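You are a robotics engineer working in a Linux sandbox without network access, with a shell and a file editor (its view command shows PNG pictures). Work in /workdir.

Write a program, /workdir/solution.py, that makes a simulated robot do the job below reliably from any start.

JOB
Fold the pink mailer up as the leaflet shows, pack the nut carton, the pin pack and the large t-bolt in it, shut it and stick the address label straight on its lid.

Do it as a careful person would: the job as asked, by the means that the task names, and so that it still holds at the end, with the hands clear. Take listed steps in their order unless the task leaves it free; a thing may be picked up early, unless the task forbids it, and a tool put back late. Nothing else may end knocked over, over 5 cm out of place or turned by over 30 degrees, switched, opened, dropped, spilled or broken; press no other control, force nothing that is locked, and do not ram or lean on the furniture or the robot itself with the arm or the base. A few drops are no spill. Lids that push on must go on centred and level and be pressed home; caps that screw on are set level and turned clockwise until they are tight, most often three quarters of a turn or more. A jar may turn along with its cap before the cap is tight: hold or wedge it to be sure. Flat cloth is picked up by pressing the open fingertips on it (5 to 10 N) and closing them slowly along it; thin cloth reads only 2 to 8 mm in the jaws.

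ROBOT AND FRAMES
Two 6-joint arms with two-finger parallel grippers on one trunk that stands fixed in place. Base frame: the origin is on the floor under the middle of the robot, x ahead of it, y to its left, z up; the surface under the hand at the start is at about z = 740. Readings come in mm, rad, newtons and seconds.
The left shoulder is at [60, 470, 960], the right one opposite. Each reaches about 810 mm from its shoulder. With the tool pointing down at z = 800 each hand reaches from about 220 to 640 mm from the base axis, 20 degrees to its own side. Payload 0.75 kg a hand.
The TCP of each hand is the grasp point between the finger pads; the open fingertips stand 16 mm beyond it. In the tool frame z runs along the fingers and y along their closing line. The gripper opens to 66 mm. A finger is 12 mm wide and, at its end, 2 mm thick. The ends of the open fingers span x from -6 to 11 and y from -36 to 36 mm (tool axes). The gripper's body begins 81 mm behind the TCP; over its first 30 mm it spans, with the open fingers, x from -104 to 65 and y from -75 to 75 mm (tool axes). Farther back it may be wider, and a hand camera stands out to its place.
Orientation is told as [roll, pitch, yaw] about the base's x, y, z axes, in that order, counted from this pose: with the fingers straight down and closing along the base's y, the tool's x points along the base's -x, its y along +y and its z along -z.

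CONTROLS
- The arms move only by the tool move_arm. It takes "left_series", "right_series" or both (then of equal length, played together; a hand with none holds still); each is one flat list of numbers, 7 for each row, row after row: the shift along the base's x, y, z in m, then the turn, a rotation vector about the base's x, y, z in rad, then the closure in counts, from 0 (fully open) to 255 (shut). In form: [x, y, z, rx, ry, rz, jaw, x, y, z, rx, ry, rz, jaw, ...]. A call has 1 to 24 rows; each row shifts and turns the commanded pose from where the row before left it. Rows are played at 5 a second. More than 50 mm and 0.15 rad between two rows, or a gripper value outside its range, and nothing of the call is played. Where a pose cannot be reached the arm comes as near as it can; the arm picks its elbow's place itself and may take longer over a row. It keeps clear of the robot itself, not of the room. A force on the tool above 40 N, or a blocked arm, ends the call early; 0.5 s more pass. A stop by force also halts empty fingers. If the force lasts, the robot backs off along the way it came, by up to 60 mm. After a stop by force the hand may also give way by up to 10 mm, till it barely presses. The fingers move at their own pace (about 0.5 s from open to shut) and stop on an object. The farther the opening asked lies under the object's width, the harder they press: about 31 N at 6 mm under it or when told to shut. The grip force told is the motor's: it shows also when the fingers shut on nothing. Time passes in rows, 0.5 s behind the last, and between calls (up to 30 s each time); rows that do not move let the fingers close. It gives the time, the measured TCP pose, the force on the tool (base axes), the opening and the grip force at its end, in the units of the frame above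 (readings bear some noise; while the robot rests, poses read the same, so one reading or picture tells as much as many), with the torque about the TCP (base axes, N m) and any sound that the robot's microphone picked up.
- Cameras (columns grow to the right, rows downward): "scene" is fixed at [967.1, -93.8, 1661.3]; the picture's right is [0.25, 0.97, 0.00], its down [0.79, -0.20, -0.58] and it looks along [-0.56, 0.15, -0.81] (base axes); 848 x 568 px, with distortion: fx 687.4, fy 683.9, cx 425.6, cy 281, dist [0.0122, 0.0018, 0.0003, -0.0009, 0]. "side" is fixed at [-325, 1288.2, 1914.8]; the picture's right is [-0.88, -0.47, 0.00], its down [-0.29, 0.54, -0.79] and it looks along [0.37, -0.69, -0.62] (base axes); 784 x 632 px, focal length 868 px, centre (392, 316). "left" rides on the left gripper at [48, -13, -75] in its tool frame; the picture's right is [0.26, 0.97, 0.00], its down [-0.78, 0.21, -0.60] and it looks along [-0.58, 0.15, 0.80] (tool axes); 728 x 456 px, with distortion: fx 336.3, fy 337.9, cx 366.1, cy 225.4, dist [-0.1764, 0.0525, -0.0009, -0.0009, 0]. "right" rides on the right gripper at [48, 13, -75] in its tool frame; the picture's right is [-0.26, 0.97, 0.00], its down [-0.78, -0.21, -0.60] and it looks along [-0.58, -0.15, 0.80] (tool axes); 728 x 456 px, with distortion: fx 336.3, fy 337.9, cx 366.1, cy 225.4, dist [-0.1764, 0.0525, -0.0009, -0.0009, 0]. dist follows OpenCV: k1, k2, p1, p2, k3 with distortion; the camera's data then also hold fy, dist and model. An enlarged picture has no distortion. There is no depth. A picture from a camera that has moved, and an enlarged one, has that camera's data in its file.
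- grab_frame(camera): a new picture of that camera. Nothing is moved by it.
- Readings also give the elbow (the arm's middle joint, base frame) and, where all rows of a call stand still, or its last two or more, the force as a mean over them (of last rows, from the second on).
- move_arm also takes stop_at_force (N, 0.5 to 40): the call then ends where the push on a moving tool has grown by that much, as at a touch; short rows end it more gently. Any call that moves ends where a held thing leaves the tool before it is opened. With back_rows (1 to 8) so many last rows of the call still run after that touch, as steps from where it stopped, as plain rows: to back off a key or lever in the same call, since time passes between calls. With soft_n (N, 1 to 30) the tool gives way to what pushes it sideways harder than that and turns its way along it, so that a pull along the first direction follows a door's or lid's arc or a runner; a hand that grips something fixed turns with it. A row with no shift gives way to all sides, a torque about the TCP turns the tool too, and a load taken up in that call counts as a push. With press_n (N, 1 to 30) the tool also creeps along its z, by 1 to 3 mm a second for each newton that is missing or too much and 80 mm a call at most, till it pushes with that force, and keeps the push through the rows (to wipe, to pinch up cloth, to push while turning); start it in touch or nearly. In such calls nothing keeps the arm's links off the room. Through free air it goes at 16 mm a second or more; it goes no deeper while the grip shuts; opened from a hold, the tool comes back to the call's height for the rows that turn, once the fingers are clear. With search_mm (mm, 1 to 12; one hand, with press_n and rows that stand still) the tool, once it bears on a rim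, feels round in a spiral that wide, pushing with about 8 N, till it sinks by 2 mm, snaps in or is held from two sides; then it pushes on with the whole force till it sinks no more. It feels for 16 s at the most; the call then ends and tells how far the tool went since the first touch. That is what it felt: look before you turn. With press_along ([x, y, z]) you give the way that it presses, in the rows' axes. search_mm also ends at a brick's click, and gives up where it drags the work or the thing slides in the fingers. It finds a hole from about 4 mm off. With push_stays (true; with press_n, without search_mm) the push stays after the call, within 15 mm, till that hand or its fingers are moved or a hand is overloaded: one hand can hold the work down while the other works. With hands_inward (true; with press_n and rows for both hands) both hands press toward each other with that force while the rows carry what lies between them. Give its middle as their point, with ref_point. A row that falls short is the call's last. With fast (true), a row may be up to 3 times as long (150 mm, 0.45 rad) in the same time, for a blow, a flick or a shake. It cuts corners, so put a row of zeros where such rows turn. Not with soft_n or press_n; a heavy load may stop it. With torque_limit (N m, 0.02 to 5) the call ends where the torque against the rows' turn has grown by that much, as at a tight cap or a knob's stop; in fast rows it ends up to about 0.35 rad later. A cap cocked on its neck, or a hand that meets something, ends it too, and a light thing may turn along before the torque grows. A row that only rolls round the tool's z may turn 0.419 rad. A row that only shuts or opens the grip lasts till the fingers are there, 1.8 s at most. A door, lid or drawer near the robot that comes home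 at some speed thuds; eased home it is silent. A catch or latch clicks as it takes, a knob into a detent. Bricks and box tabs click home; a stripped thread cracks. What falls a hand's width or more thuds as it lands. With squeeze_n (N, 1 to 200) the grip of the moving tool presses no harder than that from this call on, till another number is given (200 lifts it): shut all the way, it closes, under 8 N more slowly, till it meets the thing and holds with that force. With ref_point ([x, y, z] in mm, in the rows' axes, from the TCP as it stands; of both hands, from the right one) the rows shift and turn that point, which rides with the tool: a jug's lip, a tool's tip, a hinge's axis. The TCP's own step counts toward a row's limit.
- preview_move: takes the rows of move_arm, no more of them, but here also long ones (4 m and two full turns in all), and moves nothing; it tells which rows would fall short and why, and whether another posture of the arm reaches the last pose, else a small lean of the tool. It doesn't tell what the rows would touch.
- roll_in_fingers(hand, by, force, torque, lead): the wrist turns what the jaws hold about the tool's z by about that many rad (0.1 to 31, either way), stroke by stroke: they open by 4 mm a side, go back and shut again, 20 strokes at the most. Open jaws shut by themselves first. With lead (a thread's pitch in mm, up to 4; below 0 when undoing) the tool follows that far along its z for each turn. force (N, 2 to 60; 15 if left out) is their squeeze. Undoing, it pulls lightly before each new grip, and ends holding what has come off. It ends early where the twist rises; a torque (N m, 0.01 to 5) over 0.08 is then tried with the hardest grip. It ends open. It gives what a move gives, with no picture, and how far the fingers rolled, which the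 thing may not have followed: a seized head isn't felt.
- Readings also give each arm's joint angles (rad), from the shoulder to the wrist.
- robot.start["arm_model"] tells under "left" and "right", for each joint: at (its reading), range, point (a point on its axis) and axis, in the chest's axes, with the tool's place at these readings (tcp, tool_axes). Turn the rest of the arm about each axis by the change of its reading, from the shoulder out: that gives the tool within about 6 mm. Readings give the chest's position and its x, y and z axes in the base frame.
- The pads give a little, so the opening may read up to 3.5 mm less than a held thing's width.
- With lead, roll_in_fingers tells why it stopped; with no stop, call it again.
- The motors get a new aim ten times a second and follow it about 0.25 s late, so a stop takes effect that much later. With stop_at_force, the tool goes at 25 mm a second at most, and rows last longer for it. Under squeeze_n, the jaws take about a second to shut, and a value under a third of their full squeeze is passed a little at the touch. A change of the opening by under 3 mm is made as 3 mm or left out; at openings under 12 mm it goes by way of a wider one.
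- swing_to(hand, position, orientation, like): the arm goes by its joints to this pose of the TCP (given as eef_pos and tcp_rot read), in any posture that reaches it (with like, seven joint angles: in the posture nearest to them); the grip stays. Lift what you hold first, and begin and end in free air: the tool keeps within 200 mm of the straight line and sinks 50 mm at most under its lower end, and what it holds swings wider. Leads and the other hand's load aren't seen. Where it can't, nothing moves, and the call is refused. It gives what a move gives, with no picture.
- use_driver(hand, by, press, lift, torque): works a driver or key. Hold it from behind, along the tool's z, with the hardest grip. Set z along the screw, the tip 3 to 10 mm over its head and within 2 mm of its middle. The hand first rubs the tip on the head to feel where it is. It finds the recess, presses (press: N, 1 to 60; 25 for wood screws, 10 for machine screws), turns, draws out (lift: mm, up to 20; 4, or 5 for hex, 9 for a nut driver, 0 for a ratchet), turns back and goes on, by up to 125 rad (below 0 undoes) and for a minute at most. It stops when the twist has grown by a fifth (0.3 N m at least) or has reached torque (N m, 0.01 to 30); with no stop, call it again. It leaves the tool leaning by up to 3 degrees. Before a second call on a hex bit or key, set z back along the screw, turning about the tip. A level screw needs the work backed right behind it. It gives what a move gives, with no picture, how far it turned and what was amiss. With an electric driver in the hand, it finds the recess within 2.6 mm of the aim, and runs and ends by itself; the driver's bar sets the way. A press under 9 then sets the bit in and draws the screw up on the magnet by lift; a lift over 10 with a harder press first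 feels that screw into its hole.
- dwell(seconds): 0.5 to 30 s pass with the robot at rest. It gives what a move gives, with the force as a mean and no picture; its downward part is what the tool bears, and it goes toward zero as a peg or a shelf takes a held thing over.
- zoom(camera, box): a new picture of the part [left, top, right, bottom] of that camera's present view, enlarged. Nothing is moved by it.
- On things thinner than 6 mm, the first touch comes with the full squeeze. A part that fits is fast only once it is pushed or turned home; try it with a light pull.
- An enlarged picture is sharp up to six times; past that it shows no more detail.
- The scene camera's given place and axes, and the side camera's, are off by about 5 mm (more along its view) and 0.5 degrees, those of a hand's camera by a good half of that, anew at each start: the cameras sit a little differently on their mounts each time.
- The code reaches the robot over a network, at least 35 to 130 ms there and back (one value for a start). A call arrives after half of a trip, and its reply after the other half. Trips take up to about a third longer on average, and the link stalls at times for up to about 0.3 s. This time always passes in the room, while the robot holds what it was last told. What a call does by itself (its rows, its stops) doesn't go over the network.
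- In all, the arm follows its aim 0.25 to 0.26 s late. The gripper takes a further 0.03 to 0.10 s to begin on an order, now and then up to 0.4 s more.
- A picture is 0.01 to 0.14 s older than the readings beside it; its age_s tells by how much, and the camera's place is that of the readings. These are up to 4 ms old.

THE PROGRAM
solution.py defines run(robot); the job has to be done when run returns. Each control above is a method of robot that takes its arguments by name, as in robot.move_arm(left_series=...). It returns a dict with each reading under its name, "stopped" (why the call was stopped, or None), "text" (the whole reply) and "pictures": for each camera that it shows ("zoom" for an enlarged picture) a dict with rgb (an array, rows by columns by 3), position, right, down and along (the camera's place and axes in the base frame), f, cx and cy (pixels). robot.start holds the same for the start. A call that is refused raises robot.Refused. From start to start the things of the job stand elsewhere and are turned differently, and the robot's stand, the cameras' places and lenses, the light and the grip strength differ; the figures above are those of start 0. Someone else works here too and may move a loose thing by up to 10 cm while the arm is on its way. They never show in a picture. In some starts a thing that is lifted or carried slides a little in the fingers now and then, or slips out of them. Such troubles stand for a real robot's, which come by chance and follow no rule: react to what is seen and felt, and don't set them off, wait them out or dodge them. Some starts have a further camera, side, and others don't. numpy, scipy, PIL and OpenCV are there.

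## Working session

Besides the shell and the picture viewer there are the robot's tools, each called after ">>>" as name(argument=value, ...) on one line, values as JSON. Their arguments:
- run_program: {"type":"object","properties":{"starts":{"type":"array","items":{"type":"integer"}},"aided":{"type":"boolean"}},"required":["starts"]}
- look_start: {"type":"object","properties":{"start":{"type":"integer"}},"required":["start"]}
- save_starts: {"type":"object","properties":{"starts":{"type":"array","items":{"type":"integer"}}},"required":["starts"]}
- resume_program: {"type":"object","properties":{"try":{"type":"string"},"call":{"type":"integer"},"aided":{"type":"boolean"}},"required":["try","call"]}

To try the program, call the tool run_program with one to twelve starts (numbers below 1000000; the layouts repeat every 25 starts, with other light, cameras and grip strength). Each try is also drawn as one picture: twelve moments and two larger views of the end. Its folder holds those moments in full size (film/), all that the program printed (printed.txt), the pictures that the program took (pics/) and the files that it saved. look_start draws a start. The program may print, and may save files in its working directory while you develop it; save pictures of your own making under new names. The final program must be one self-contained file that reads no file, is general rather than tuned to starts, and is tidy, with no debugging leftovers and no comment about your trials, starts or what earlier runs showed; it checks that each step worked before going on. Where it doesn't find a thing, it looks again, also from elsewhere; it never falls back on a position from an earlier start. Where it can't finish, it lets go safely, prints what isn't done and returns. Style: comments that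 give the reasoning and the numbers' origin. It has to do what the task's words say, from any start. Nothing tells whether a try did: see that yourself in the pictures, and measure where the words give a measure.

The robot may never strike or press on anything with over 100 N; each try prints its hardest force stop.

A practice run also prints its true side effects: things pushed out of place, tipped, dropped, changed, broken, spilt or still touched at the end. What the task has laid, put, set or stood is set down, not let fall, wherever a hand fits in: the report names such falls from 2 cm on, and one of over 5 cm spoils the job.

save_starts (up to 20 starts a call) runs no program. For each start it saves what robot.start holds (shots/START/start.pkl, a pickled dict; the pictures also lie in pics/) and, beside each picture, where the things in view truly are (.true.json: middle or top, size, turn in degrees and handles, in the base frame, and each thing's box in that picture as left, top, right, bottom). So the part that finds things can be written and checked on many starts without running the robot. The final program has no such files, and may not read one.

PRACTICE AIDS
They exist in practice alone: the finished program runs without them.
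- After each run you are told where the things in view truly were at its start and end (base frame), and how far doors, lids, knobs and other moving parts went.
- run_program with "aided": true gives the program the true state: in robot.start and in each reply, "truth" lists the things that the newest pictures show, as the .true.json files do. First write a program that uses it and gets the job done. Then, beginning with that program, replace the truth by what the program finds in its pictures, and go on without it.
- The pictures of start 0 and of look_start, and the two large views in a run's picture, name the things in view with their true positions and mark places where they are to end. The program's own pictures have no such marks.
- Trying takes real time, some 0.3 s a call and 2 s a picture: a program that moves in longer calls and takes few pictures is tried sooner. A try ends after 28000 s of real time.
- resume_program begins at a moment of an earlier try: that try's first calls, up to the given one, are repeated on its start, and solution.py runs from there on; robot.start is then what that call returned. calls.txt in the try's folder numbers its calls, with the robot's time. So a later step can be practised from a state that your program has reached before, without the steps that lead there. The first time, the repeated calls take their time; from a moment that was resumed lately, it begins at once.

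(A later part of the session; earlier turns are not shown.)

```bash
cd /workdir; sed -n 608,614p runs/063_start74/calls.txt; sed -n '/^class Side/,/^def stand_side/p;/^def roll_side/,/^def let_go/p' src/f_fold.py
```

```text
608 1167.5 s move_arm
609 1168.7 s move_arm
610 1171.5 s move_arm
611 1172.6 s move_arm
612 1172.6 s zoom
613 1172.7 s zoom
614 1174.3 s zoom
class Side(Crease):
    """A side in cross-section: the outer wall, the 5 mm wide top and the inner wall."""

    def __init__(self, mailer, hand):
        super().__init__(mailer, hand + ' outer', 18 * SIDE[hand])
        self.mailer, self.hand = mailer, hand
        self.outer, self.top, self.inner = (mailer.angles[f'{hand} {part}'] for part in ('outer', 'top', 'inner'))

    def on_inner(self, outer, top, inner, length):
        """A point on the outside of the inner wall."""
        slope = outer + top + inner
        return self.at(outer, 57.5) + 5 * self.ray(outer + top) + length * self.ray(slope) + CARD / 2 * self.ray(slope - 90)

    def way(self, swing, finger, point, opening, lean, order=None, push=(0, 0, 0)):
        """finger is 1 for the outer one and -1 for the inner one; the hand leans outward."""
        return finger_way(point, axes_across(self.ray(-lean), *swing), finger * swing[1], opening, order, push)

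    def begin(self, rig, stroke):
        """Chooses a swing for the stroke and brings the hand to its start."""
        hand = self.hand
        card = self.mailer.cloud(family(hand + ' outer') + [hand + ' front ear', hand + ' back ear'])
        _, plan = best_hand(rig, [hand], swings(0.4, 0.1), stroke, card, hand + ' wall', [posed_now(rig[other_hand(hand)])])
        travel(rig, hand, plan.poses[0].q, plan.poses[0].way.jaw, self.mailer.cloud())
        return plan.option


def stand_side(rig, hand, mailer):
def roll_side(rig, hand, mailer):
    """Pushes a side that stands half up against the ears and rolls its inner wall in over them.
    The tabs reach their slots only if the first of the two creases at the top takes most of its right
    angle. A push far from them bends the second one, so the finger keeps close till the first is bent."""
    side, near = Side(mailer, hand), 11
    sprung = side.top + side.inner > 85

    def ways(swing):
        if sprung:
            # It was rolled before and has sprung back. The outer finger stands it up again.
            roll = [side.way(swing, 1, side.at(outer, 51) + side.ray(outer - 90), opening, 25)
                    for outer, opening in ((side.outer - 4, 46), (70, 36), (90, 30))]
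            come = [Way(roll[0].tip + 12 * side.out + z * UP, roll[0].axes, roll[0].jaw) for z in (55, 4)]
        else:
            edge = side.on_inner(side.outer - 4, 0, 15, 57)
            come = [side.way(swing, -1, edge + 20 * side.out + z * UP, 40, 12) for z in (30, TABLE + 72 - edge[2])]
            roll = [side.way(swing, -1, side.on_inner(outer, 3, 22, near), 40, lean) for outer, lean in ((75, 16), (90, 20))]
        # The angles of the top and the inner wall, the finger's distance from their crease, the hand's lean.
        for top, bend, length, lean in ((12, 36, near, 22), (27, 38, near, 24), (42, 40, near, 24), (57, 40, near, 24),
                                        (72, 40, near, 24), (85, 40, near, 24), *[(90, 45, near, 24)] * 6,
                                        (90, 52, 17, 18), (90, 58, 24, 11), (90, 62, 32, 4))[4 * sprung:]:
            point, fold = side.on_inner(90, top, bend, length), top + bend
            opening = ((side.origin - point) @ side.out + CARD / 2 + np.interp(fold, (45, 90), (20, 0))) / np.cos(rad(lean))
            # A crease yields to about 75 N mm. Past the level, the outer finger takes the sideways part.
            normal = 75 / (length + 5) * side.ray(180 + fold)
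            push = normal[2] * UP + min(normal @ side.out, -1.5) * side.out
            roll.append(side.way(swing, -1, point, opening, lean, push=push))
        return come, roll

    def stroke(swing):
        come, roll = ways(swing)
        return [*come, *roll[:7:2], *roll[-5::2]]

    swing = side.begin(rig, stroke)
    come, roll = ways(swing)
    rig.move({hand: come[1]}, step=15, squeeze_n=40)
    rig.settle([hand], 1.5, 2)
    clicks = rig.clicks
    rig.move({hand: roll[:-3]}, step=10, free=False)
    rig.move({hand: roll[-3:]}, step=10, free=False)
    if snap_tabs(rig, side, swing, clicks):
        return True
    # The hand leaves as it came, so that the side springs back no faster than it.
    rig.move({hand: [Way(w.tip + 3 * UP, w.axes, w.jaw) for w in roll[-1:-4:-1]]
              + [side.way(swing, 1, side.at(outer, 50) + 2 * side.out, 44, 22) for outer in (88, 70, 48)]}, step=12, free=False)
    rig.move({hand: Way(rig[hand].goal.tip + 10 * side.out + 60 * UP)})
    return False


def right_front(rig, hand, mailer):
    """A crease stays where it is put within some 14 degrees, and the front wall is left leaning out
    by the work on its ears. They then stand too high for the side to close, so it is pushed upright."""
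    def ways(option):
        v, lean, roll = option
        axes = leaning_axes(lean * mailer.frame.way(0, SIDE[hand], 0), mailer.frame.way(1, 0, 0)) @ about_z(roll)
        way = Way(mailer.frame(-70, v * SIDE[hand], 48), axes, SHUT)
        edge = mailer.frame([(-54.3, by, 58.3) for by in range(-84, 85, 3)])
        way.tip += mailer.frame.way(hand_gap(way, edge) / 0.93, 0, 0)
        return [Way(way.tip + mailer.frame.way(*by), axes, SHUT) for by in ((-28, 0, 50), (-28, 0, 0), (5, 0, 0))]

    options = [(0.01 * (60 - v) + lean ** 2, (v, lean, roll)) for v in (60, 40) for lean in (0, 0.2, 0.4, 0.6)
               for roll in np.arange(4) * np.pi / 2]
    _, plan = best_hand(rig, [hand], options, ways, mailer.cloud(family('front')), 'front', [posed_now(rig[other_hand(hand)])])
    above, behind, home = ways(plan.option)
    travel(rig, hand, plan.poses[0].q, SHUT, mailer.cloud())
    rig.move({hand: behind}, step=15)
    rig.move({hand: [home, Way(), Way(), between(home, behind, 0.5), above]}, step=8, free=False)


def close_side(rig, hand, mailer, first):
    """Stands a side up and rolls it in, and gives the mailer as it is then. The other hand holds the
    back wall if this is the first side, and else the side that is closed."""
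    outer, top, inner = (f'{hand} {part}' for part in ('outer', 'top', 'inner'))
    front_is_up = not first
    for _ in range(8):
        try:
            if mailer.angles[outer] < 33:
                stand_side(rig, hand, mailer)
                mailer = mailer.bent({outer: 46, top: 2, inner: 21})
            else:
                if first:
                    mailer = right_back(rig, other_hand(hand), mailer)
                if not front_is_up:
                    right_front(rig, hand, mailer)
                mailer, before, front_is_up = mailer.bent({'front': 88, outer: 51, top: 42, inner: 65}), mailer, False
                if roll_side(rig, hand, before):
                    return mailer.bent({**finished_side(hand), 'back': 87})
        except Trouble as trouble:
            if not rig.real:
                raise
            print(f'closing the {hand} side: {trouble}')
            withdraw(rig, [hand])
        mailer = survey(rig, mailer, {outer: (-3, 75), inner: (-6, 105), **STANDING}, [hand])
    raise Trouble(f'the {hand} side does not close')


def snap_tabs(rig, side, swing, clicks):
    """Pinches the double wall shut and lets the fingers slide down it. The outer wall stands on the base,
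    so only the inner one is dragged along, till its two tabs click into their slots."""
    hand, arm = side.hand, rig[side.hand]

    def way(height, opening, order=None, push=0):
        return side.way(swing, 1, side.at(90, height) + CARD / 2 * side.out, opening, 0, order, push * UP)

    for height, squeeze in ((27, 12), (21, 12), (21, 18), (24, 10)):
        # The tabs scrape over the base on their way, and jam under the least load. So the hand rather pulls up.
        pinch = [way(height, 20), way(height, 14, push=2)] + [way(height, 8, 0, 3)] * 7
        rig.move({hand: pinch}, step=6, free=False, squeeze_n=40)
        # Shut, the double wall reads 5.5 mm.
        if not rig.real or arm.opening < 7.5:
            rig.move({hand: [way(22, 6.6, 10)] + [Way(jaw=SHUT)] * 7}, step=6, free=False, squeeze_n=squeeze)
            rig.move({hand: [way(z, 6.6, 0, -1.2 * squeeze) for z in (22, 12)]}, step=2, free=False, rest=2)
        if rig.clicks - clicks >= 2:
            rig.move({hand: [Way(push=-10 * UP)] * 3}, free=False, squeeze_n=30)
            bear(rig, hand, side.mailer.frame(-10, 55 * SIDE[hand], 0), 10)
            return True
        rig.move({hand: [Way()] * 2 + [Way(jaw=jaw_for(20))] * 3}, free=False)
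    return False


def let_go(rig, hand, opening=26, away=55 * UP):
```

```bash
cd /workdir; ls; wc -l src/*.py; cat build.sh
```

```text
__pycache__
an1.py
an2.py
an20.py
an3.py
an30.py
an31.py
an4.py
an5.py
an6.py
an7.py
an8.py
an9.py
an_lift.py
an_prev.py
base.py
build.sh
cal.pkl
cal1.pkl
cal1.py
cal2.py
cal3.py
cp0_cal.pkl
e1.py
e10.py
e11.py
e12.py
e13.py
e14.py
e15.py
e16.py
e17.py
e18.py
e19.py
e2.py
e20.py
e21.py
e22.py
e23.py
e24.py
e25.py
e26.py
e27.py
e28.py
e29.py
e3.py
e30.py
e31.py
e32.py
e33.py
e4.py
e40.py
e5.py
e50.py
e51.py
e6.py
e7.py
e8.py
e9.py
ed.py
feas.py
hp.py
hp2.py
last.sh
lib.py
maps.py
mock.py
model.py
montage.py
mos.py
ov.py
pics
room.py
rooms.pkl
runs
s1.txt
s2.txt
same.py
seq.py
shots
showmaps.py
solution.py
src
src_0500
src_059
src_060
src_062
src_063
src_1140
src_pre
st.py
start0
summ.py
summ2.py
sv.sh
t1.py
t10.py
t2.py
t3.py
t5.py
t6.py
t7.py
t8.py
t9.py
t_box.py
t_cal.py
t_com.py
t_fit.py
t_lab.py
t_lab2.py
t_ld.py
t_ref.py
t_rough.py
t_rt.py
t_steel.py
t_sv.py
t_tab.py
t_things.py
t_tip.py
top.py
v
vv.py
vw.py
w1.py
why.py
x_stuck.txt
   209 src/a_geom.py
   249 src/b_rig.py
   135 src/c_flat.py
   107 src/d_mailer.py
   183 src/d_see.py
   267 src/e_plan.py
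   211 src/e_things.py
   242 src/e_view.py
   612 src/f_fold.py
   266 src/g_pack.py
   154 src/h_label.py
   263 src/i_main.py
   142 src/z_dev.py
  3040 total
#!/bin/bash
# build.sh 'python code setting DEV' [TRY CALL]
cd /workdir; cat src/[a-y]_*.py src/z_dev.py > solution.py
if [ -n "$3" ]; then python3 -c "
import base64,sys,pickle,glob,zlib
S=pickle.load(open(sorted(glob.glob('runs/$2*/states.pkl'),key=len)[0],'rb'))
if $3 not in S: print('have',sorted(S),file=sys.stderr)
print('import base64,zlib\nSTATE=pickle.loads(zlib.decompress(base64.b64decode(%r)))'%base64.b64encode(zlib.compress(S[$3])))" >> solution.py
else echo "STATE=None" >> solution.py; fi
echo "$1" >> solution.py; python3 -m py_compile solution.py; python3 -m pyflakes solution.py 2>/dev/null | grep -i "undefined"
```

```bash
cd /workdir; cat src/i_main.py; cat src/z_dev.py
```

```text
# ---------------------------------------------------------------------------------------------
# Sliding the mailer to where the hands have room for their work.
# ---------------------------------------------------------------------------------------------
def part_way(start, end, share):
    """The frame a share of the way from one to the other."""
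    return Frame(*(start.origin + share * (end.origin - start.origin))[:2], start.yaw + share * wrap(end.yaw - start.yaw))


def distance(a, b):
    """How far the outer parts of the mailer move between two frames."""
    return np.linalg.norm(a.origin - b.origin) + 130 * abs(wrap(a.yaw - b.yaw))


def carried(way, start, end, jaw=None, push=(0, 0, 0)):
    """A waypoint that is taken along from one frame to another."""
    return Way(end(start.local(way.tip)), end.axes @ start.axes.T @ way.axes, jaw, push)


def slide(rig, mailer, goal):
    """Two hands slide the flat card or the shut box by pressing on it, as fingers cling to it better
    than the table does (0.4 of the load). One hand takes the open box by a side wall."""
    start, shut = mailer.frame, mailer.angles['lid'] > 80
    pinched = mailer.is_boxed() and not shut
    on_lid_too = [(165, 55), (80, 55)] if mailer.upright().angles['back'] < 3 else []
    spots = on_own_side((5, 115), (-25, 120), (20, 60), *on_lid_too)
    press = Press(mailer, on_own_side((0, 66), (25, 66), (-25, 66)), 8, BOX_TOP) if shut else Press(mailer, spots, 10)
    holds, mailer = {hand: wall_pinch(mailer, hand) if pinched else press for hand in SIDE}, mailer.upright()

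    def ways(hand, option):
        way = holds[hand].stroke(hand, option)
        return way + [carried(w, start, goal, w.jaw) for w in (way[-1], way[0])]

    strokes = {hand: Stroke(rig, hand, hold.options(hand), functools.partial(ways, hand), mailer.cloud(hold.touched), -2)
               for hand, hold in holds.items()}
    if pinched:
        grips = dict([best_stroke(rig, strokes.values(), 'box')])
    else:
        grips = dict(zip(SIDE, best_pair(rig, [strokes['left']], strokes, 'mailer')[1:]))
    paths = {}
    for hand, plan in grips.items():
        way = plan.poses[-3].way
        travel(rig, hand, plan.poses[0].q, way.jaw, mailer.cloud())
        holds[hand].take(rig, hand, way)
        push = (0, 0, 0) if pinched else press.force * (0.4 * unit(carried(way, start, goal).tip - way.tip + 1e-6) - UP)
        paths[hand] = [carried(way, start, part_way(start, goal, share), None, push) for share in np.linspace(0, 1, 7)]
    rig.move(paths, step=7, free=False, rest=2)
    for hand in grips:
        holds[hand].release(rig, hand)
    set_lookouts(rig, goal)


def route(rig, mailer, goal):
    """Frames by way of which the mailer gets to the goal without meeting anything, or None."""
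    start = mailer.frame
    rims = np.vstack([start.local(mailer.point(name, RIMS[name])) for name in PANELS])

    def margin(frame):
        # Only what lies flat passes under the robot's plate.
        points = frame(rims)
        return min(rig.room.gap(points), points[points[:, 2] > TABLE + 20, 0].min(initial=999) - 185)

    if margin(goal) < 10 or goal(RIMS['base'])[:, 0].min() < rig.room.edge:
        return None
    least, change = min(margin(start) - 2, 6), np.r_[(goal.origin - start.origin)[:2], wrap(goal.yaw - start.yaw)]
    first = np.r_[start.origin[:2], start.yaw]
    corners = [Frame(*(first + shares * change)) for shares in itertools.product((0, 0.5, 1), repeat=3)]
    for corner in [start] + sorted(corners, key=lambda each: distance(start, each) + distance(each, goal)):
        if all(margin(part_way(corner, end, share)) >= least for share in np.linspace(0, 1, 9) for end in (start, goal)):
            return corner, goal


def slide_to(rig, mailer, goal):
    """Slides the mailer by 110 mm at most at a time, and sees each time how far it has followed."""
    for frame in route(rig, mailer, goal):
        for _ in range(6):
            left = distance(mailer.frame, frame)
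            if left < 9:
                break
            end = part_way(mailer.frame, frame, 1 / np.ceil(left / 110))
            slide(rig, mailer, end)
            mailer = survey(rig, Mailer(end, mailer.angles), {})
    return mailer


# ---------------------------------------------------------------------------------------------
# The job.
# ---------------------------------------------------------------------------------------------
class Step:
    """acts: the ways to do it, as functions of the rig and the mailer. It is done when its panel stands at
    `least` degrees or more or, if it has none, when an act has passed its own checks. `usual` are the angles
    that it should leave, and `loose` the ranges of those that are measured after it. If it fails, panels
    that cannot be seen well are taken to have the angles `blame`, so that they are folded again.
    Above the cost `bearable` a better place is looked for; that limit rises with each search."""

    def __init__(self, what, acts, panel=None, least=None, usual=(), loose=(), blame=()):
        self.what, self.acts, self.panel, self.least = what, acts, panel, least
        self.usual, self.loose, self.blame = dict(usual), dict(loose), dict(blame)
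        self.attempts, self.finished, self.bearable = 0, False, FAIR

    def done(self, mailer):
        return mailer.angles[self.panel] >= self.least if self.panel else self.finished


def bend(what, panel, least, usual, *acts, loose=(), blame=()):
    """A step that brings one panel to its usual angle."""
    loose = {panel: (-9, min(usual + 30, 111)), **dict(loose)}
    return Step(f'{what} the {panel}', acts, panel, least, {panel: usual}, loose, blame)


def on(side, act):
    return lambda rig, m: act(rig, side, m)


def by_either_hand(act):
    return [on(hand, act) for hand in SIDE]


def creasing_steps():
    """All that needs the blank flat. The inner walls come first, as the hand then tilts low over the base."""
    def lift(name, least, usual, *how):
        return bend('lift', name, least, usual, lambda rig, m: pinch_lift(rig, m, name, *how))

    # A panel must stand high enough for a fingertip to get under its edge: 6 mm or more.
    steps = [lift(side + ' inner', 12, 20, 56.8, (0,), 5.5, 45, 10) for side in SIDE]
    steps += [lift('front', 6.5, 10, 58.3, (-40, 40, -65, 65), 3.5, 35, 11),
              bend('fold', 'front', 85, 88, fold_front, loose={side + ' front ear': (-30, 12) for side in SIDE})]
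    for side in SIDE:
        steps += [lift(side + ' back ear', 8, 15, 49, (0,), 8, 35, 9),
                  bend('fold', side + ' back ear', 80, 92, on(side, fold_back_ear))]
    return steps + [bend('lift', 'back', 36, 45, *by_either_hand(raise_back))]


def forming_steps():
    """The ears go in and the sides are rolled over them. The front ears move weight toward the back, so the
    back wall has to stand a little higher first; that step also sets up a blank that has tipped over."""
    steps = [bend('raise', 'back', 40, 45, *by_either_hand(raise_back))]
    steps += [bend('fold', side + ' front ear', 80, 92, on(side, fold_front_ear), loose={'front': (66, 99)}) for side in SIDE]
    return steps + [Step('form the box', by_either_hand(form_box), usual={**finished_side('left'), **finished_side('right')},
                         loose={'lid': (-12, 12)})]


def packing_steps():
    """The things go in in the order in which the job names them."""
    return [Step(f'pack the {item.name}', [lambda rig, m, item=item: pack(rig, m, item)]) for item in ITEMS]


def shutting_steps():
    """The flap and the wings are folded while the lid stands upright, and the label goes on last."""
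    def flap(hand):
        return lambda rig, m: fold_on_lid(rig, hand, m, 'flap', [(215.5, v * SIDE[hand]) for v in (30, 45)], 40,
                                          LidPinch(m, other_hand(hand)), 115, 2)

    def wing(hand):
        return lambda rig, m: fold_on_lid(rig, hand, m, hand + ' wing', [(u, 77.5 * SIDE[hand]) for u in (149, 156)], 36,
                                          wall_pinch(m, other_hand(hand)), 175, 3.5)

    # A wing below 85 degrees lands on the top of its side wall. A flap above 68 springs the lid open.
    upright = {'lid': (-12, 24)}
    return [bend('fold', 'flap', 45, 63, *map(flap, SIDE), loose=upright),
            bend('fold', 'left wing', 85, 98, wing('left'), loose=upright),
            bend('fold', 'right wing', 85, 98, wing('right'), loose={**upright, 'left wing': (60, 111)}),
            bend('lower', 'lid', 28, 42, lower_lid, blame={side + ' wing': 80 for side in SIDE}),
            Step('shut the lid', [shut_lid], 'lid', 86, {'lid': 90, 'flap': 90}, {'lid': (30, 96), 'flap': (48, 99)}),
            Step('stick the label on', [stick_label]), Step('press the label down', [press_label])]


def rehearse(rig, mailer, step, limit=HOPELESS):
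    """The cost of the cheapest way to do a step, and that way."""
    best = np.inf, None
    for act in step.acts:
        rehearsal = Rehearsal(rig, mailer.frame, min(limit, best[0]))
        try:
            act(rehearsal, mailer)
            best = rehearsal.cost, act
        except Trouble:
            pass
    return best


def best_place(rig, mailer, steps):
    """Where the most of the steps can be done one after the other at a fair cost, or else the first best."""
    def worth(frame):
        state, total = Mailer(frame, mailer.angles), 0.0
        for step in steps:
            cost = rehearse(rig, state, step, FAIR if total else HOPELESS)[0]
            if cost > FAIR:
                return total or -cost
            total, state = total + 10 - cost ** 2 / 2, state.bent(step.usual)
        return total

    mailer = mailer.upright()
    # On a bare table the arms work best at these places: near and askew on the flat blank, then square and farther out.
    usual = Frame(340, 0, -0.25) if mailer.angles['back'] < 30 else Frame(385, -10, 0)

    def promise(frame):
        # The places are tried in this order: near the good one, and not far to slide.
        x, y, _ = frame.origin - usual.origin
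        return (x / 45) ** 2 + (y / 60) ** 2 + ((frame.yaw - usual.yaw) / 0.4) ** 2 + distance(frame, mailer.frame) / 200

    frames = [Frame(x, y, rad(yaw)) for x in range(280, 431, 10) for y in range(-200, 101, 10) for yaw in range(-48, 49, 4)]
    # With the lid half down, the hands have nothing to slide the box by.
    if 27 < mailer.angles['lid'] <= 80:
        return mailer.frame
    # Staying saves a slide, so it gets a bonus. The search goes on the longer, the less it has found.
    here = worth(mailer.frame)
    tried = [(here + (4 if here > 0 else 0.5), mailer.frame)]
    for frame in sorted(frames, key=promise):
        best = max(total for total, _ in tried)
        if best > 7.5 * len(steps) or len(tried) > (16 if best > 14 else 30 if best > 0 else 70):
            break
        if all(distance(frame, other) > 20 + len(tried) / 2 for _, other in tried) and route(rig, mailer, frame):
            total = worth(frame)
            can_go = total <= best or rehearse(rig, mailer, Step('slide', [lambda r, m: slide_to(r, m, frame)]))[1]
            tried.append((total if can_go else -np.inf, frame))
    return max(tried, key=lambda each: each[0])[1]


def work_through(rig, mailer, steps):
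    """Does the first step that is not done, looks at the result, and so on till all are done."""
    cost = np.inf
    while left := [step for step in steps if not step.done(mailer)]:
        step, usual = left[0], {}
        step.attempts += 1
        if step.attempts > 12:
            raise Trouble(f'could not {step.what}')
        try:
            if cost < np.inf:
                cost, act = rehearse(rig, mailer, step)
            for _ in range(2):
                if cost > step.bearable:
                    step.bearable += 2
                    goal = best_place(rig, mailer, left)
                    mailer = mailer if goal is mailer.frame else slide_to(rig, mailer, goal)
                    cost, act = rehearse(rig, mailer, step)
            rig.check(act, 'there is no room for the hands')
            act(rig, mailer)
            step.finished, usual = True, step.usual
        except Trouble as trouble:
            print(f'{step.what}: {trouble}')
            withdraw(rig)
        mailer = survey(rig, mailer.upright().bent(usual), step.loose)
        if not step.done(mailer):
            mailer = mailer.bent(step.blame)
        for each in steps:
            each.finished = each.done(mailer)
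    return mailer


def run(robot):
    """Calibrates the arms, looks over the table and works through the four stages of the job."""
    rig, stages = Rig(robot), [creasing_steps(), forming_steps(), packing_steps(), shutting_steps()]
    try:
        mailer, views = calibrate(rig)
        look_round(rig, mailer, views)
        mailer = survey(rig, mailer, {})
        for steps in stages:
            mailer = work_through(rig, mailer, steps)
    except (Trouble, robot.Refused) as trouble:
        left = [step.what for steps in stages for step in steps if not step.finished]
        print(f'Giving up: {trouble}. Not done:', ', '.join(left))
        withdraw(rig)

# ------------------------------------------------------------------ DEV ONLY
import pickle, time, sys
np.set_printoptions(precision=1, suppress=True, linewidth=200)
class Spy:
    def __init__(s, robot):
        s._r=robot; s.start=robot.start; s.Refused=robot.Refused; s.n=0; s.truth={}; s.t=0; s._truth(robot.start)
    def _truth(s,r):
        for t in r.get('truth') or []: s.truth[t['name'].replace('pink mailer ','')]=dict(t,call=s.n)
    def __getattr__(s,name):
        f=getattr(s._r,name)
        def g(**k):
            r=f(**k); s.n+=1; s._truth(r); s.t=r.get('time_s',s.t); s.last=r
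            for l in r['text'].split('\n'):
                if any(x in l for x in('short','stopped','sound','hear','click','thud','slip','left the')): LOG('   ! call',s.n,l[:130])
            return r
        return g
LOGS=[]; STEPS=[]; STATES={}; DEV=dict(snap=(),stop=None,echo=False,mm=150,cams=('scene',),keep=False); CAMS={}; RIG=[]
def LOG(*a):
    LOGS.append(' '.join(map(str,a)))
    if DEV['echo']: _print(*a)
_print=print
def print(*a): LOGS.append('>> '+' '.join(map(str,a))); _print('[%d]'%RIG[0].robot.n,*a)
TN={'front':'front wall','back':'back wall','lid':'lid','flap':'tuck flap'}
for _s in SIDE: TN.update({_s+' front ear':_s+' front ear',_s+' back ear':_s+' back ear',_s+' outer':_s+' outer wall',_s+' top':_s+' wall top',_s+' inner':_s+' inner wall',_s+' wing':_s+' lid wing'})
def AB(n): return ''.join(w[0] for w in n.split()) if ' ' in n else n
def true_frame(spy): m=spy.truth['pink mailer']; return Frame(*m['centre'][:2],rad(m['yaw']+90))
def angles(spy,fresh=3,M=None,loose=()):
    if 'pink mailer' not in spy.truth: return ' '.join('%s=%d'%(AB(k),M.angles[k]) for k in loose)
    m=spy.truth['pink mailer']; out='true (%.1f %.1f %.1f) t%s'%(*m['centre'][:2],m['yaw']+90,m['tilt'])
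    for k,n in TN.items():
        t=spy.truth.get(n); t=t['now'] if t and t['call']>spy.n-fresh else None
        if M is None:
            if t is not None and abs(t)>1.5 and (abs(t-90)>2.6 or k in('lid','flap','front','back')): out+=' %s=%d'%(AB(k),t)
        elif k in loose or (t is not None and abs(t-M.angles[k])>3.5): out+=' %s=%d/%s'%(AB(k),M.angles[k],'?' if t is None else int(t))
    return out
def err(rig,h):
    a=rig[h]; p,R=a.pose(); return '%s dP %s F %s op %.1f'%(h[0],p-a.goal.tip,a.force.round(),a.opening)
def snap(rig,name,point,mm,cams):
    spy=rig.robot
    for cam in cams:
        if cam in SIDE: rgb=spy.grab_frame(camera=cam)['pictures'][cam]['rgb']
        elif cam in CAMS:
            c=Camera(CAMS[cam]); u=c.project(point); h=mm*c.focal[0]/((point-c.place)@c.axes[:,2]); H,W=c.rgb.shape[:2]; w=h*W/H
            l=np.clip(u[0]-w,0,W-2*w);t=np.clip(u[1]-h,0,H-2*h)
            rgb=spy.zoom(camera=cam,box=[int(x) for x in(l,t,l+2*w,t+2*h)])['pictures']['zoom']['rgb']
        else: continue
        cv2.imwrite('s_%04d_%s_%s.jpg'%(spy.n,name,cam),rgb[...,::-1])
THINGS={t.name:t for t in(BOARD,FEEDER,*ITEMS)}
def fr(f): return (*f.origin[:2],f.yaw,f.origin[2])
def save(rig,M):
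    STATES[rig.robot.n]=pickle.dumps(dict(n=rig.robot.n,arms={h:{k:(dict(v.__dict__) if isinstance(v,Way) else v) for k,v in a.__dict__.items() if k!='eye'} for h,a in rig.arms.items()},
        M=(fr(M.frame),M.angles),frames={t.name:fr(f) for t,f in rig.room.frames.items()},clutter=np.packbits(rig.room.clutter),table=np.packbits(rig.room.table),done=[s.what for s in STEPS if s.finished],cams={k:dict(v,rgb=np.zeros(v['rgb'].shape[:2]+(0,),'u1')) for k,v in CAMS.items()}))
class Stop(Exception): pass
def wrap_(name,after):
    f=globals()[name]
    def g(rig,*a,**k):
        r=f(rig,*a,**k)
        if rig.real: after(rig,r,sys._getframe(1).f_code.co_name,*a,**k)
        return r
    globals()[name]=g
def _survey(rig,M,caller,old,loose,*a,**k):
    LOG('%4d %4.0fs seen (%.1f %.1f %.1f)'%(rig.robot.n,rig.robot.t,*M.frame.origin[:2],np.degrees(M.frame.yaw)),angles(rig.robot,3,M,loose),'sh',SH[-1])
    DEV['M']=M
    if caller in('work_through','run','slide_to'): save(rig,M)
wrap_('survey',_survey)
SH=[0]; _fit=fit_mailer
def fit_mailer(cams,M,loose,**k):
    r=_fit(cams,M,loose,**k); SH.append([round(float(s.share(r[0])),2) for s in r[1]]); spy=RIG[0].robot
    if DEV['keep'] or min(SH[-1])<.8: pickle.dump(dict(cams=[(c.picture,c.place,c.axes) for c in cams],M=(fr(M.frame),M.angles),loose=loose,truth=spy.truth),open('view_%04d.pkl'%spy.n,'wb'))
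    return r
_o=lambda c:(np.round(np.hstack(c.option),2).tolist(),round(float(c.cost),1))
wrap_('best_hand',lambda rig,r,c,hands,o,s,card,what,*a,**k:LOG('     plan',what,r[0][0],_o(r[1])))
wrap_('best_pair',lambda rig,r,c,f,s,what,*a:LOG('     plan',what,r[0][0],_o(r[1]),_o(r[2])))
wrap_('best_place',lambda rig,r,c,M,steps:LOG('  PLACE',r.origin[:2].round(),round(np.degrees(r.yaw)),'edge',rig.room.edge,'cpu %.0f'%time.process_time()))
def _loc(rig,F,c,M,th,*a,**k):
    t=rig.robot.truth.get({'board':'sample board','label':'address label'}.get(th.name,th.name)); P=F(40,0,0) if th is FEEDER else F.origin
    LOG('%4d located'%rig.robot.n,th.name,P,round(np.degrees(F.yaw)),t and (t['centre'],t['yaw']+(90 if th is FEEDER else -90),t['tilt']))
wrap_('locate',_loc)
wrap_('seen_again',lambda rig,F,c,h,th,old:_loc(rig,F,c,None,th) or LOG('      shift',old.local(F.origin)))
_rf=refine
def refine(th,v,f,**k):
    r=_rf(th,v,f,**k); LOG('        share',th.name,'%.2f'%r[1],f.local(r[0].origin) if k else ''); return r
wrap_('spot_in_box',lambda rig,F,c,M,th:_loc(rig,F,c,M,th) if F else LOG('      NOT in box',th.name))
wrap_('look_round',lambda rig,r,c,M,views:LOG('   table',CELLS[rig.room.table>0].min(0),CELLS[rig.room.table>0].max(0)) or cv2.imwrite('table.png',np.dstack([np.uint8(127+127*mosaic(views,'wood',TABLE)),rig.room.table*255,rig.room.clutter*255])[::-1,::-1]))
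wrap_('label_on_lid',lambda rig,F,c,M:LOG('      label',F and (M.frame.local(F(40,0,0)),round(np.degrees(F.yaw-M.frame.yaw),1))))
wrap_('felt_height',lambda rig,r,*a:LOG('       felt %.1f'%r))
_fa=fit_arms
def fit_arms(*a):
    r=_fa(*a); LOG('calibrated',r[1].round(),r[0].origin,'%.1f'%np.degrees(r[0].yaw)); return r
_si=Step.__init__
def _init(s,what,acts,*a,**k):
    def w(act):
        def g(rig,M):
            if rig.real:
                if DEV['stop'] and DEV['stop'] in what or rig.robot.n>DEV.get('max',9999): raise Stop
                LOG('%4d =='%rig.robot.n,what,s.attempts); DEV['now']=what
            return act(rig,M)
        return g
    _si(s,what,[w(x) for x in acts],*a,**k); STEPS.append(s)
Step.__init__=_init
_mv=Rig.move
def _move(rig,paths,*a,**k):
    try: _mv(rig,paths,*a,**k)
    except Trouble:
        if rig.real:
            f=sys._getframe(1); LOG('   trouble in',f.f_code.co_name,f.f_lineno,*[(err(rig,h),rig[h].pose()[0]) for h in SIDE]); snap(rig,'trouble',rig[list(paths)[0]].pose()[0],150,('scene','side'))
        raise
    f=sys._getframe(1)
    if rig.real and any(x==f.f_code.co_name or x=='%s:%d'%(f.f_code.co_name,f.f_lineno) for x in DEV['snap']) and DEV.get('in','') in DEV.get('now',''):
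        h=list(paths)[0]; snap(rig,f.f_code.co_name,rig[h].pose()[0],DEV['mm'],[h if c=='hand' else c for c in DEV['cams']]+[h]*(f.f_code.co_name in DEV.get('hand',()))); LOG('%4d    '%rig.robot.n,f.f_code.co_name,f.f_lineno,angles(rig.robot,len(DEV['cams'])),err(rig,h))
Rig.move=_move
_ri=Rig.__init__
def _rinit(rig,robot): _ri(rig,robot); RIG.append(rig)
Rig.__init__=_rinit
def restore(robot,st):
    rig=Rig(robot); robot.n=st['n']; CAMS.update(st['cams'])
    for h,d in st['arms'].items():
        for k,v in d.items():
            if k=='goal': w=Way(); w.__dict__.update(v); v=w
            setattr(rig[h],k,v)
    rig.room=Room({THINGS[n]:Frame(*f) for n,f in st['frames'].items()},np.unpackbits(st['clutter']).reshape(CELLS.shape[:2]),np.unpackbits(st['table']).reshape(CELLS.shape[:2]) if 'table' in st else np.uint8(CELLS[...,0]>st['edge']))
    return rig,Mailer(Frame(*st['M'][0]),st['M'][1])
def resumed(robot):
    rig,M=restore(robot,STATE); stages=[creasing_steps(),forming_steps(),packing_steps(),shutting_steps()]
    for s in STEPS: s.finished=s.what in STATE['done']
    if DEV.get('stay',1):
        bp=best_place; n=[0]
        def first(rig,M,steps):
            n[0]+=1; return M.frame if n[0]==1 and rehearse(rig,M,steps[0])[1] else bp(rig,M,steps)
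        globals()['best_place']=first
    try:
        for steps in stages: M=work_through(rig,M,steps)
    except Trouble as t: print('giving up',t); withdraw(rig)
_run=run
def run(robot):
    robot=Spy(robot); CAMS.update({k:v for k,v in robot.start['pictures'].items() if k not in SIDE}); t=time.process_time()
    try: (DEV.get('run') or (resumed if STATE else _run))(robot)
    except Stop: pass
    finally:
        pickle.dump(STATES,open('states.pkl','wb')); pickle.dump(robot.truth,open('truth.pkl','wb')); open('log.txt','w').write('\n'.join(LOGS)+'\n')
        _print('end: call',robot.n,'t %.0f cpu %.0f'%(robot.t,time.process_time()-t),'retries',[(s.what,s.attempts) for s in STEPS if s.attempts>1],'last',DEV.get('now'))
```

```bash
cd /workdir; cat src/[a-y]_*.py > solution.py; python -m py_compile solution.py; python -m pyflakes solution.py; awk 'length>130' solution.py | wc -l; cat seq.py; time timeout 500 python seq.py 062_start49 2>&1 | tail -40
```

```text
0
"""the sequence of poses that the program would choose"""
from st import *
for s in sys.argv[1:]:
    if '_' in s: rig,M=load(s,min(pickle.load(open(glob.glob(f'runs/{s}*/states.pkl')[0],'rb')))); B=M.frame
    else: rig,B=rig_for(int(s)); M=Mailer(B); rig.room.edge={1:212,8:205,14:255}.get(int(s),160)
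    t=time.process_time(); out='%s (%d %d %d)'%(s,*B.origin[:2].round(),round(np.degrees(B.yaw)))
    for steps in (creasing_steps(),forming_steps(),packing_steps(),shutting_steps()):
        for i,st in enumerate(steps):
            c=rehearse(rig,M,st)[0] if i else np.inf
            if c>FAIR:
                F=best_place(rig,M,steps[i:])
                if F is not M.frame:
                    r=Rehearsal(rig,M.frame,HOPELESS)
                    try: slide_to(r,M,F); e=' s%.1f'%r.cost if r.cost>4 else ''
                    except Trouble as x: e=' SLIDE '+str(x)
                    out+='\n    -> (%d,%d,%d)%s'%(*F.origin[:2],round(np.degrees(F.yaw)),e)
                M=Mailer(F,M.angles); c=rehearse(rig,M,st)[0]
            out+=' %s %.1f'%(short(st.what),c)+'!'*int(c>FAIR); M=M.bent(st.usual)
            if st.what.startswith('pack'): rig.room=rig.room.without(ITEMS[i])
    print(out,'%.0fs'%(time.process_time()-t),flush=True)
062_start49 (326 -201 -26)
    -> (310,-110,-28) lli 2.4 lri 0.5 lf 0.2 ff 1.2 llbe 1.5
    -> (280,-70,8) flbe 2.1 lrbe 0.0 frbe 2.3 lb 2.5
    -> (380,-100,28) rb 2.2 flfe 1.1 frfe 1.9 fb 2.7
    -> (370,-30,12) pnc 2.0 ppp 2.8 plt 0.0
    -> (380,-30,4) ff 0.4 flw 1.2 frw 3.0 ll 1.7 sl 1.7 slo 0.1 pld 0.0 81s
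python3.13: No module named pyflakes

real	1m26.811s
user	1m22.103s
sys	0m0.258s
```

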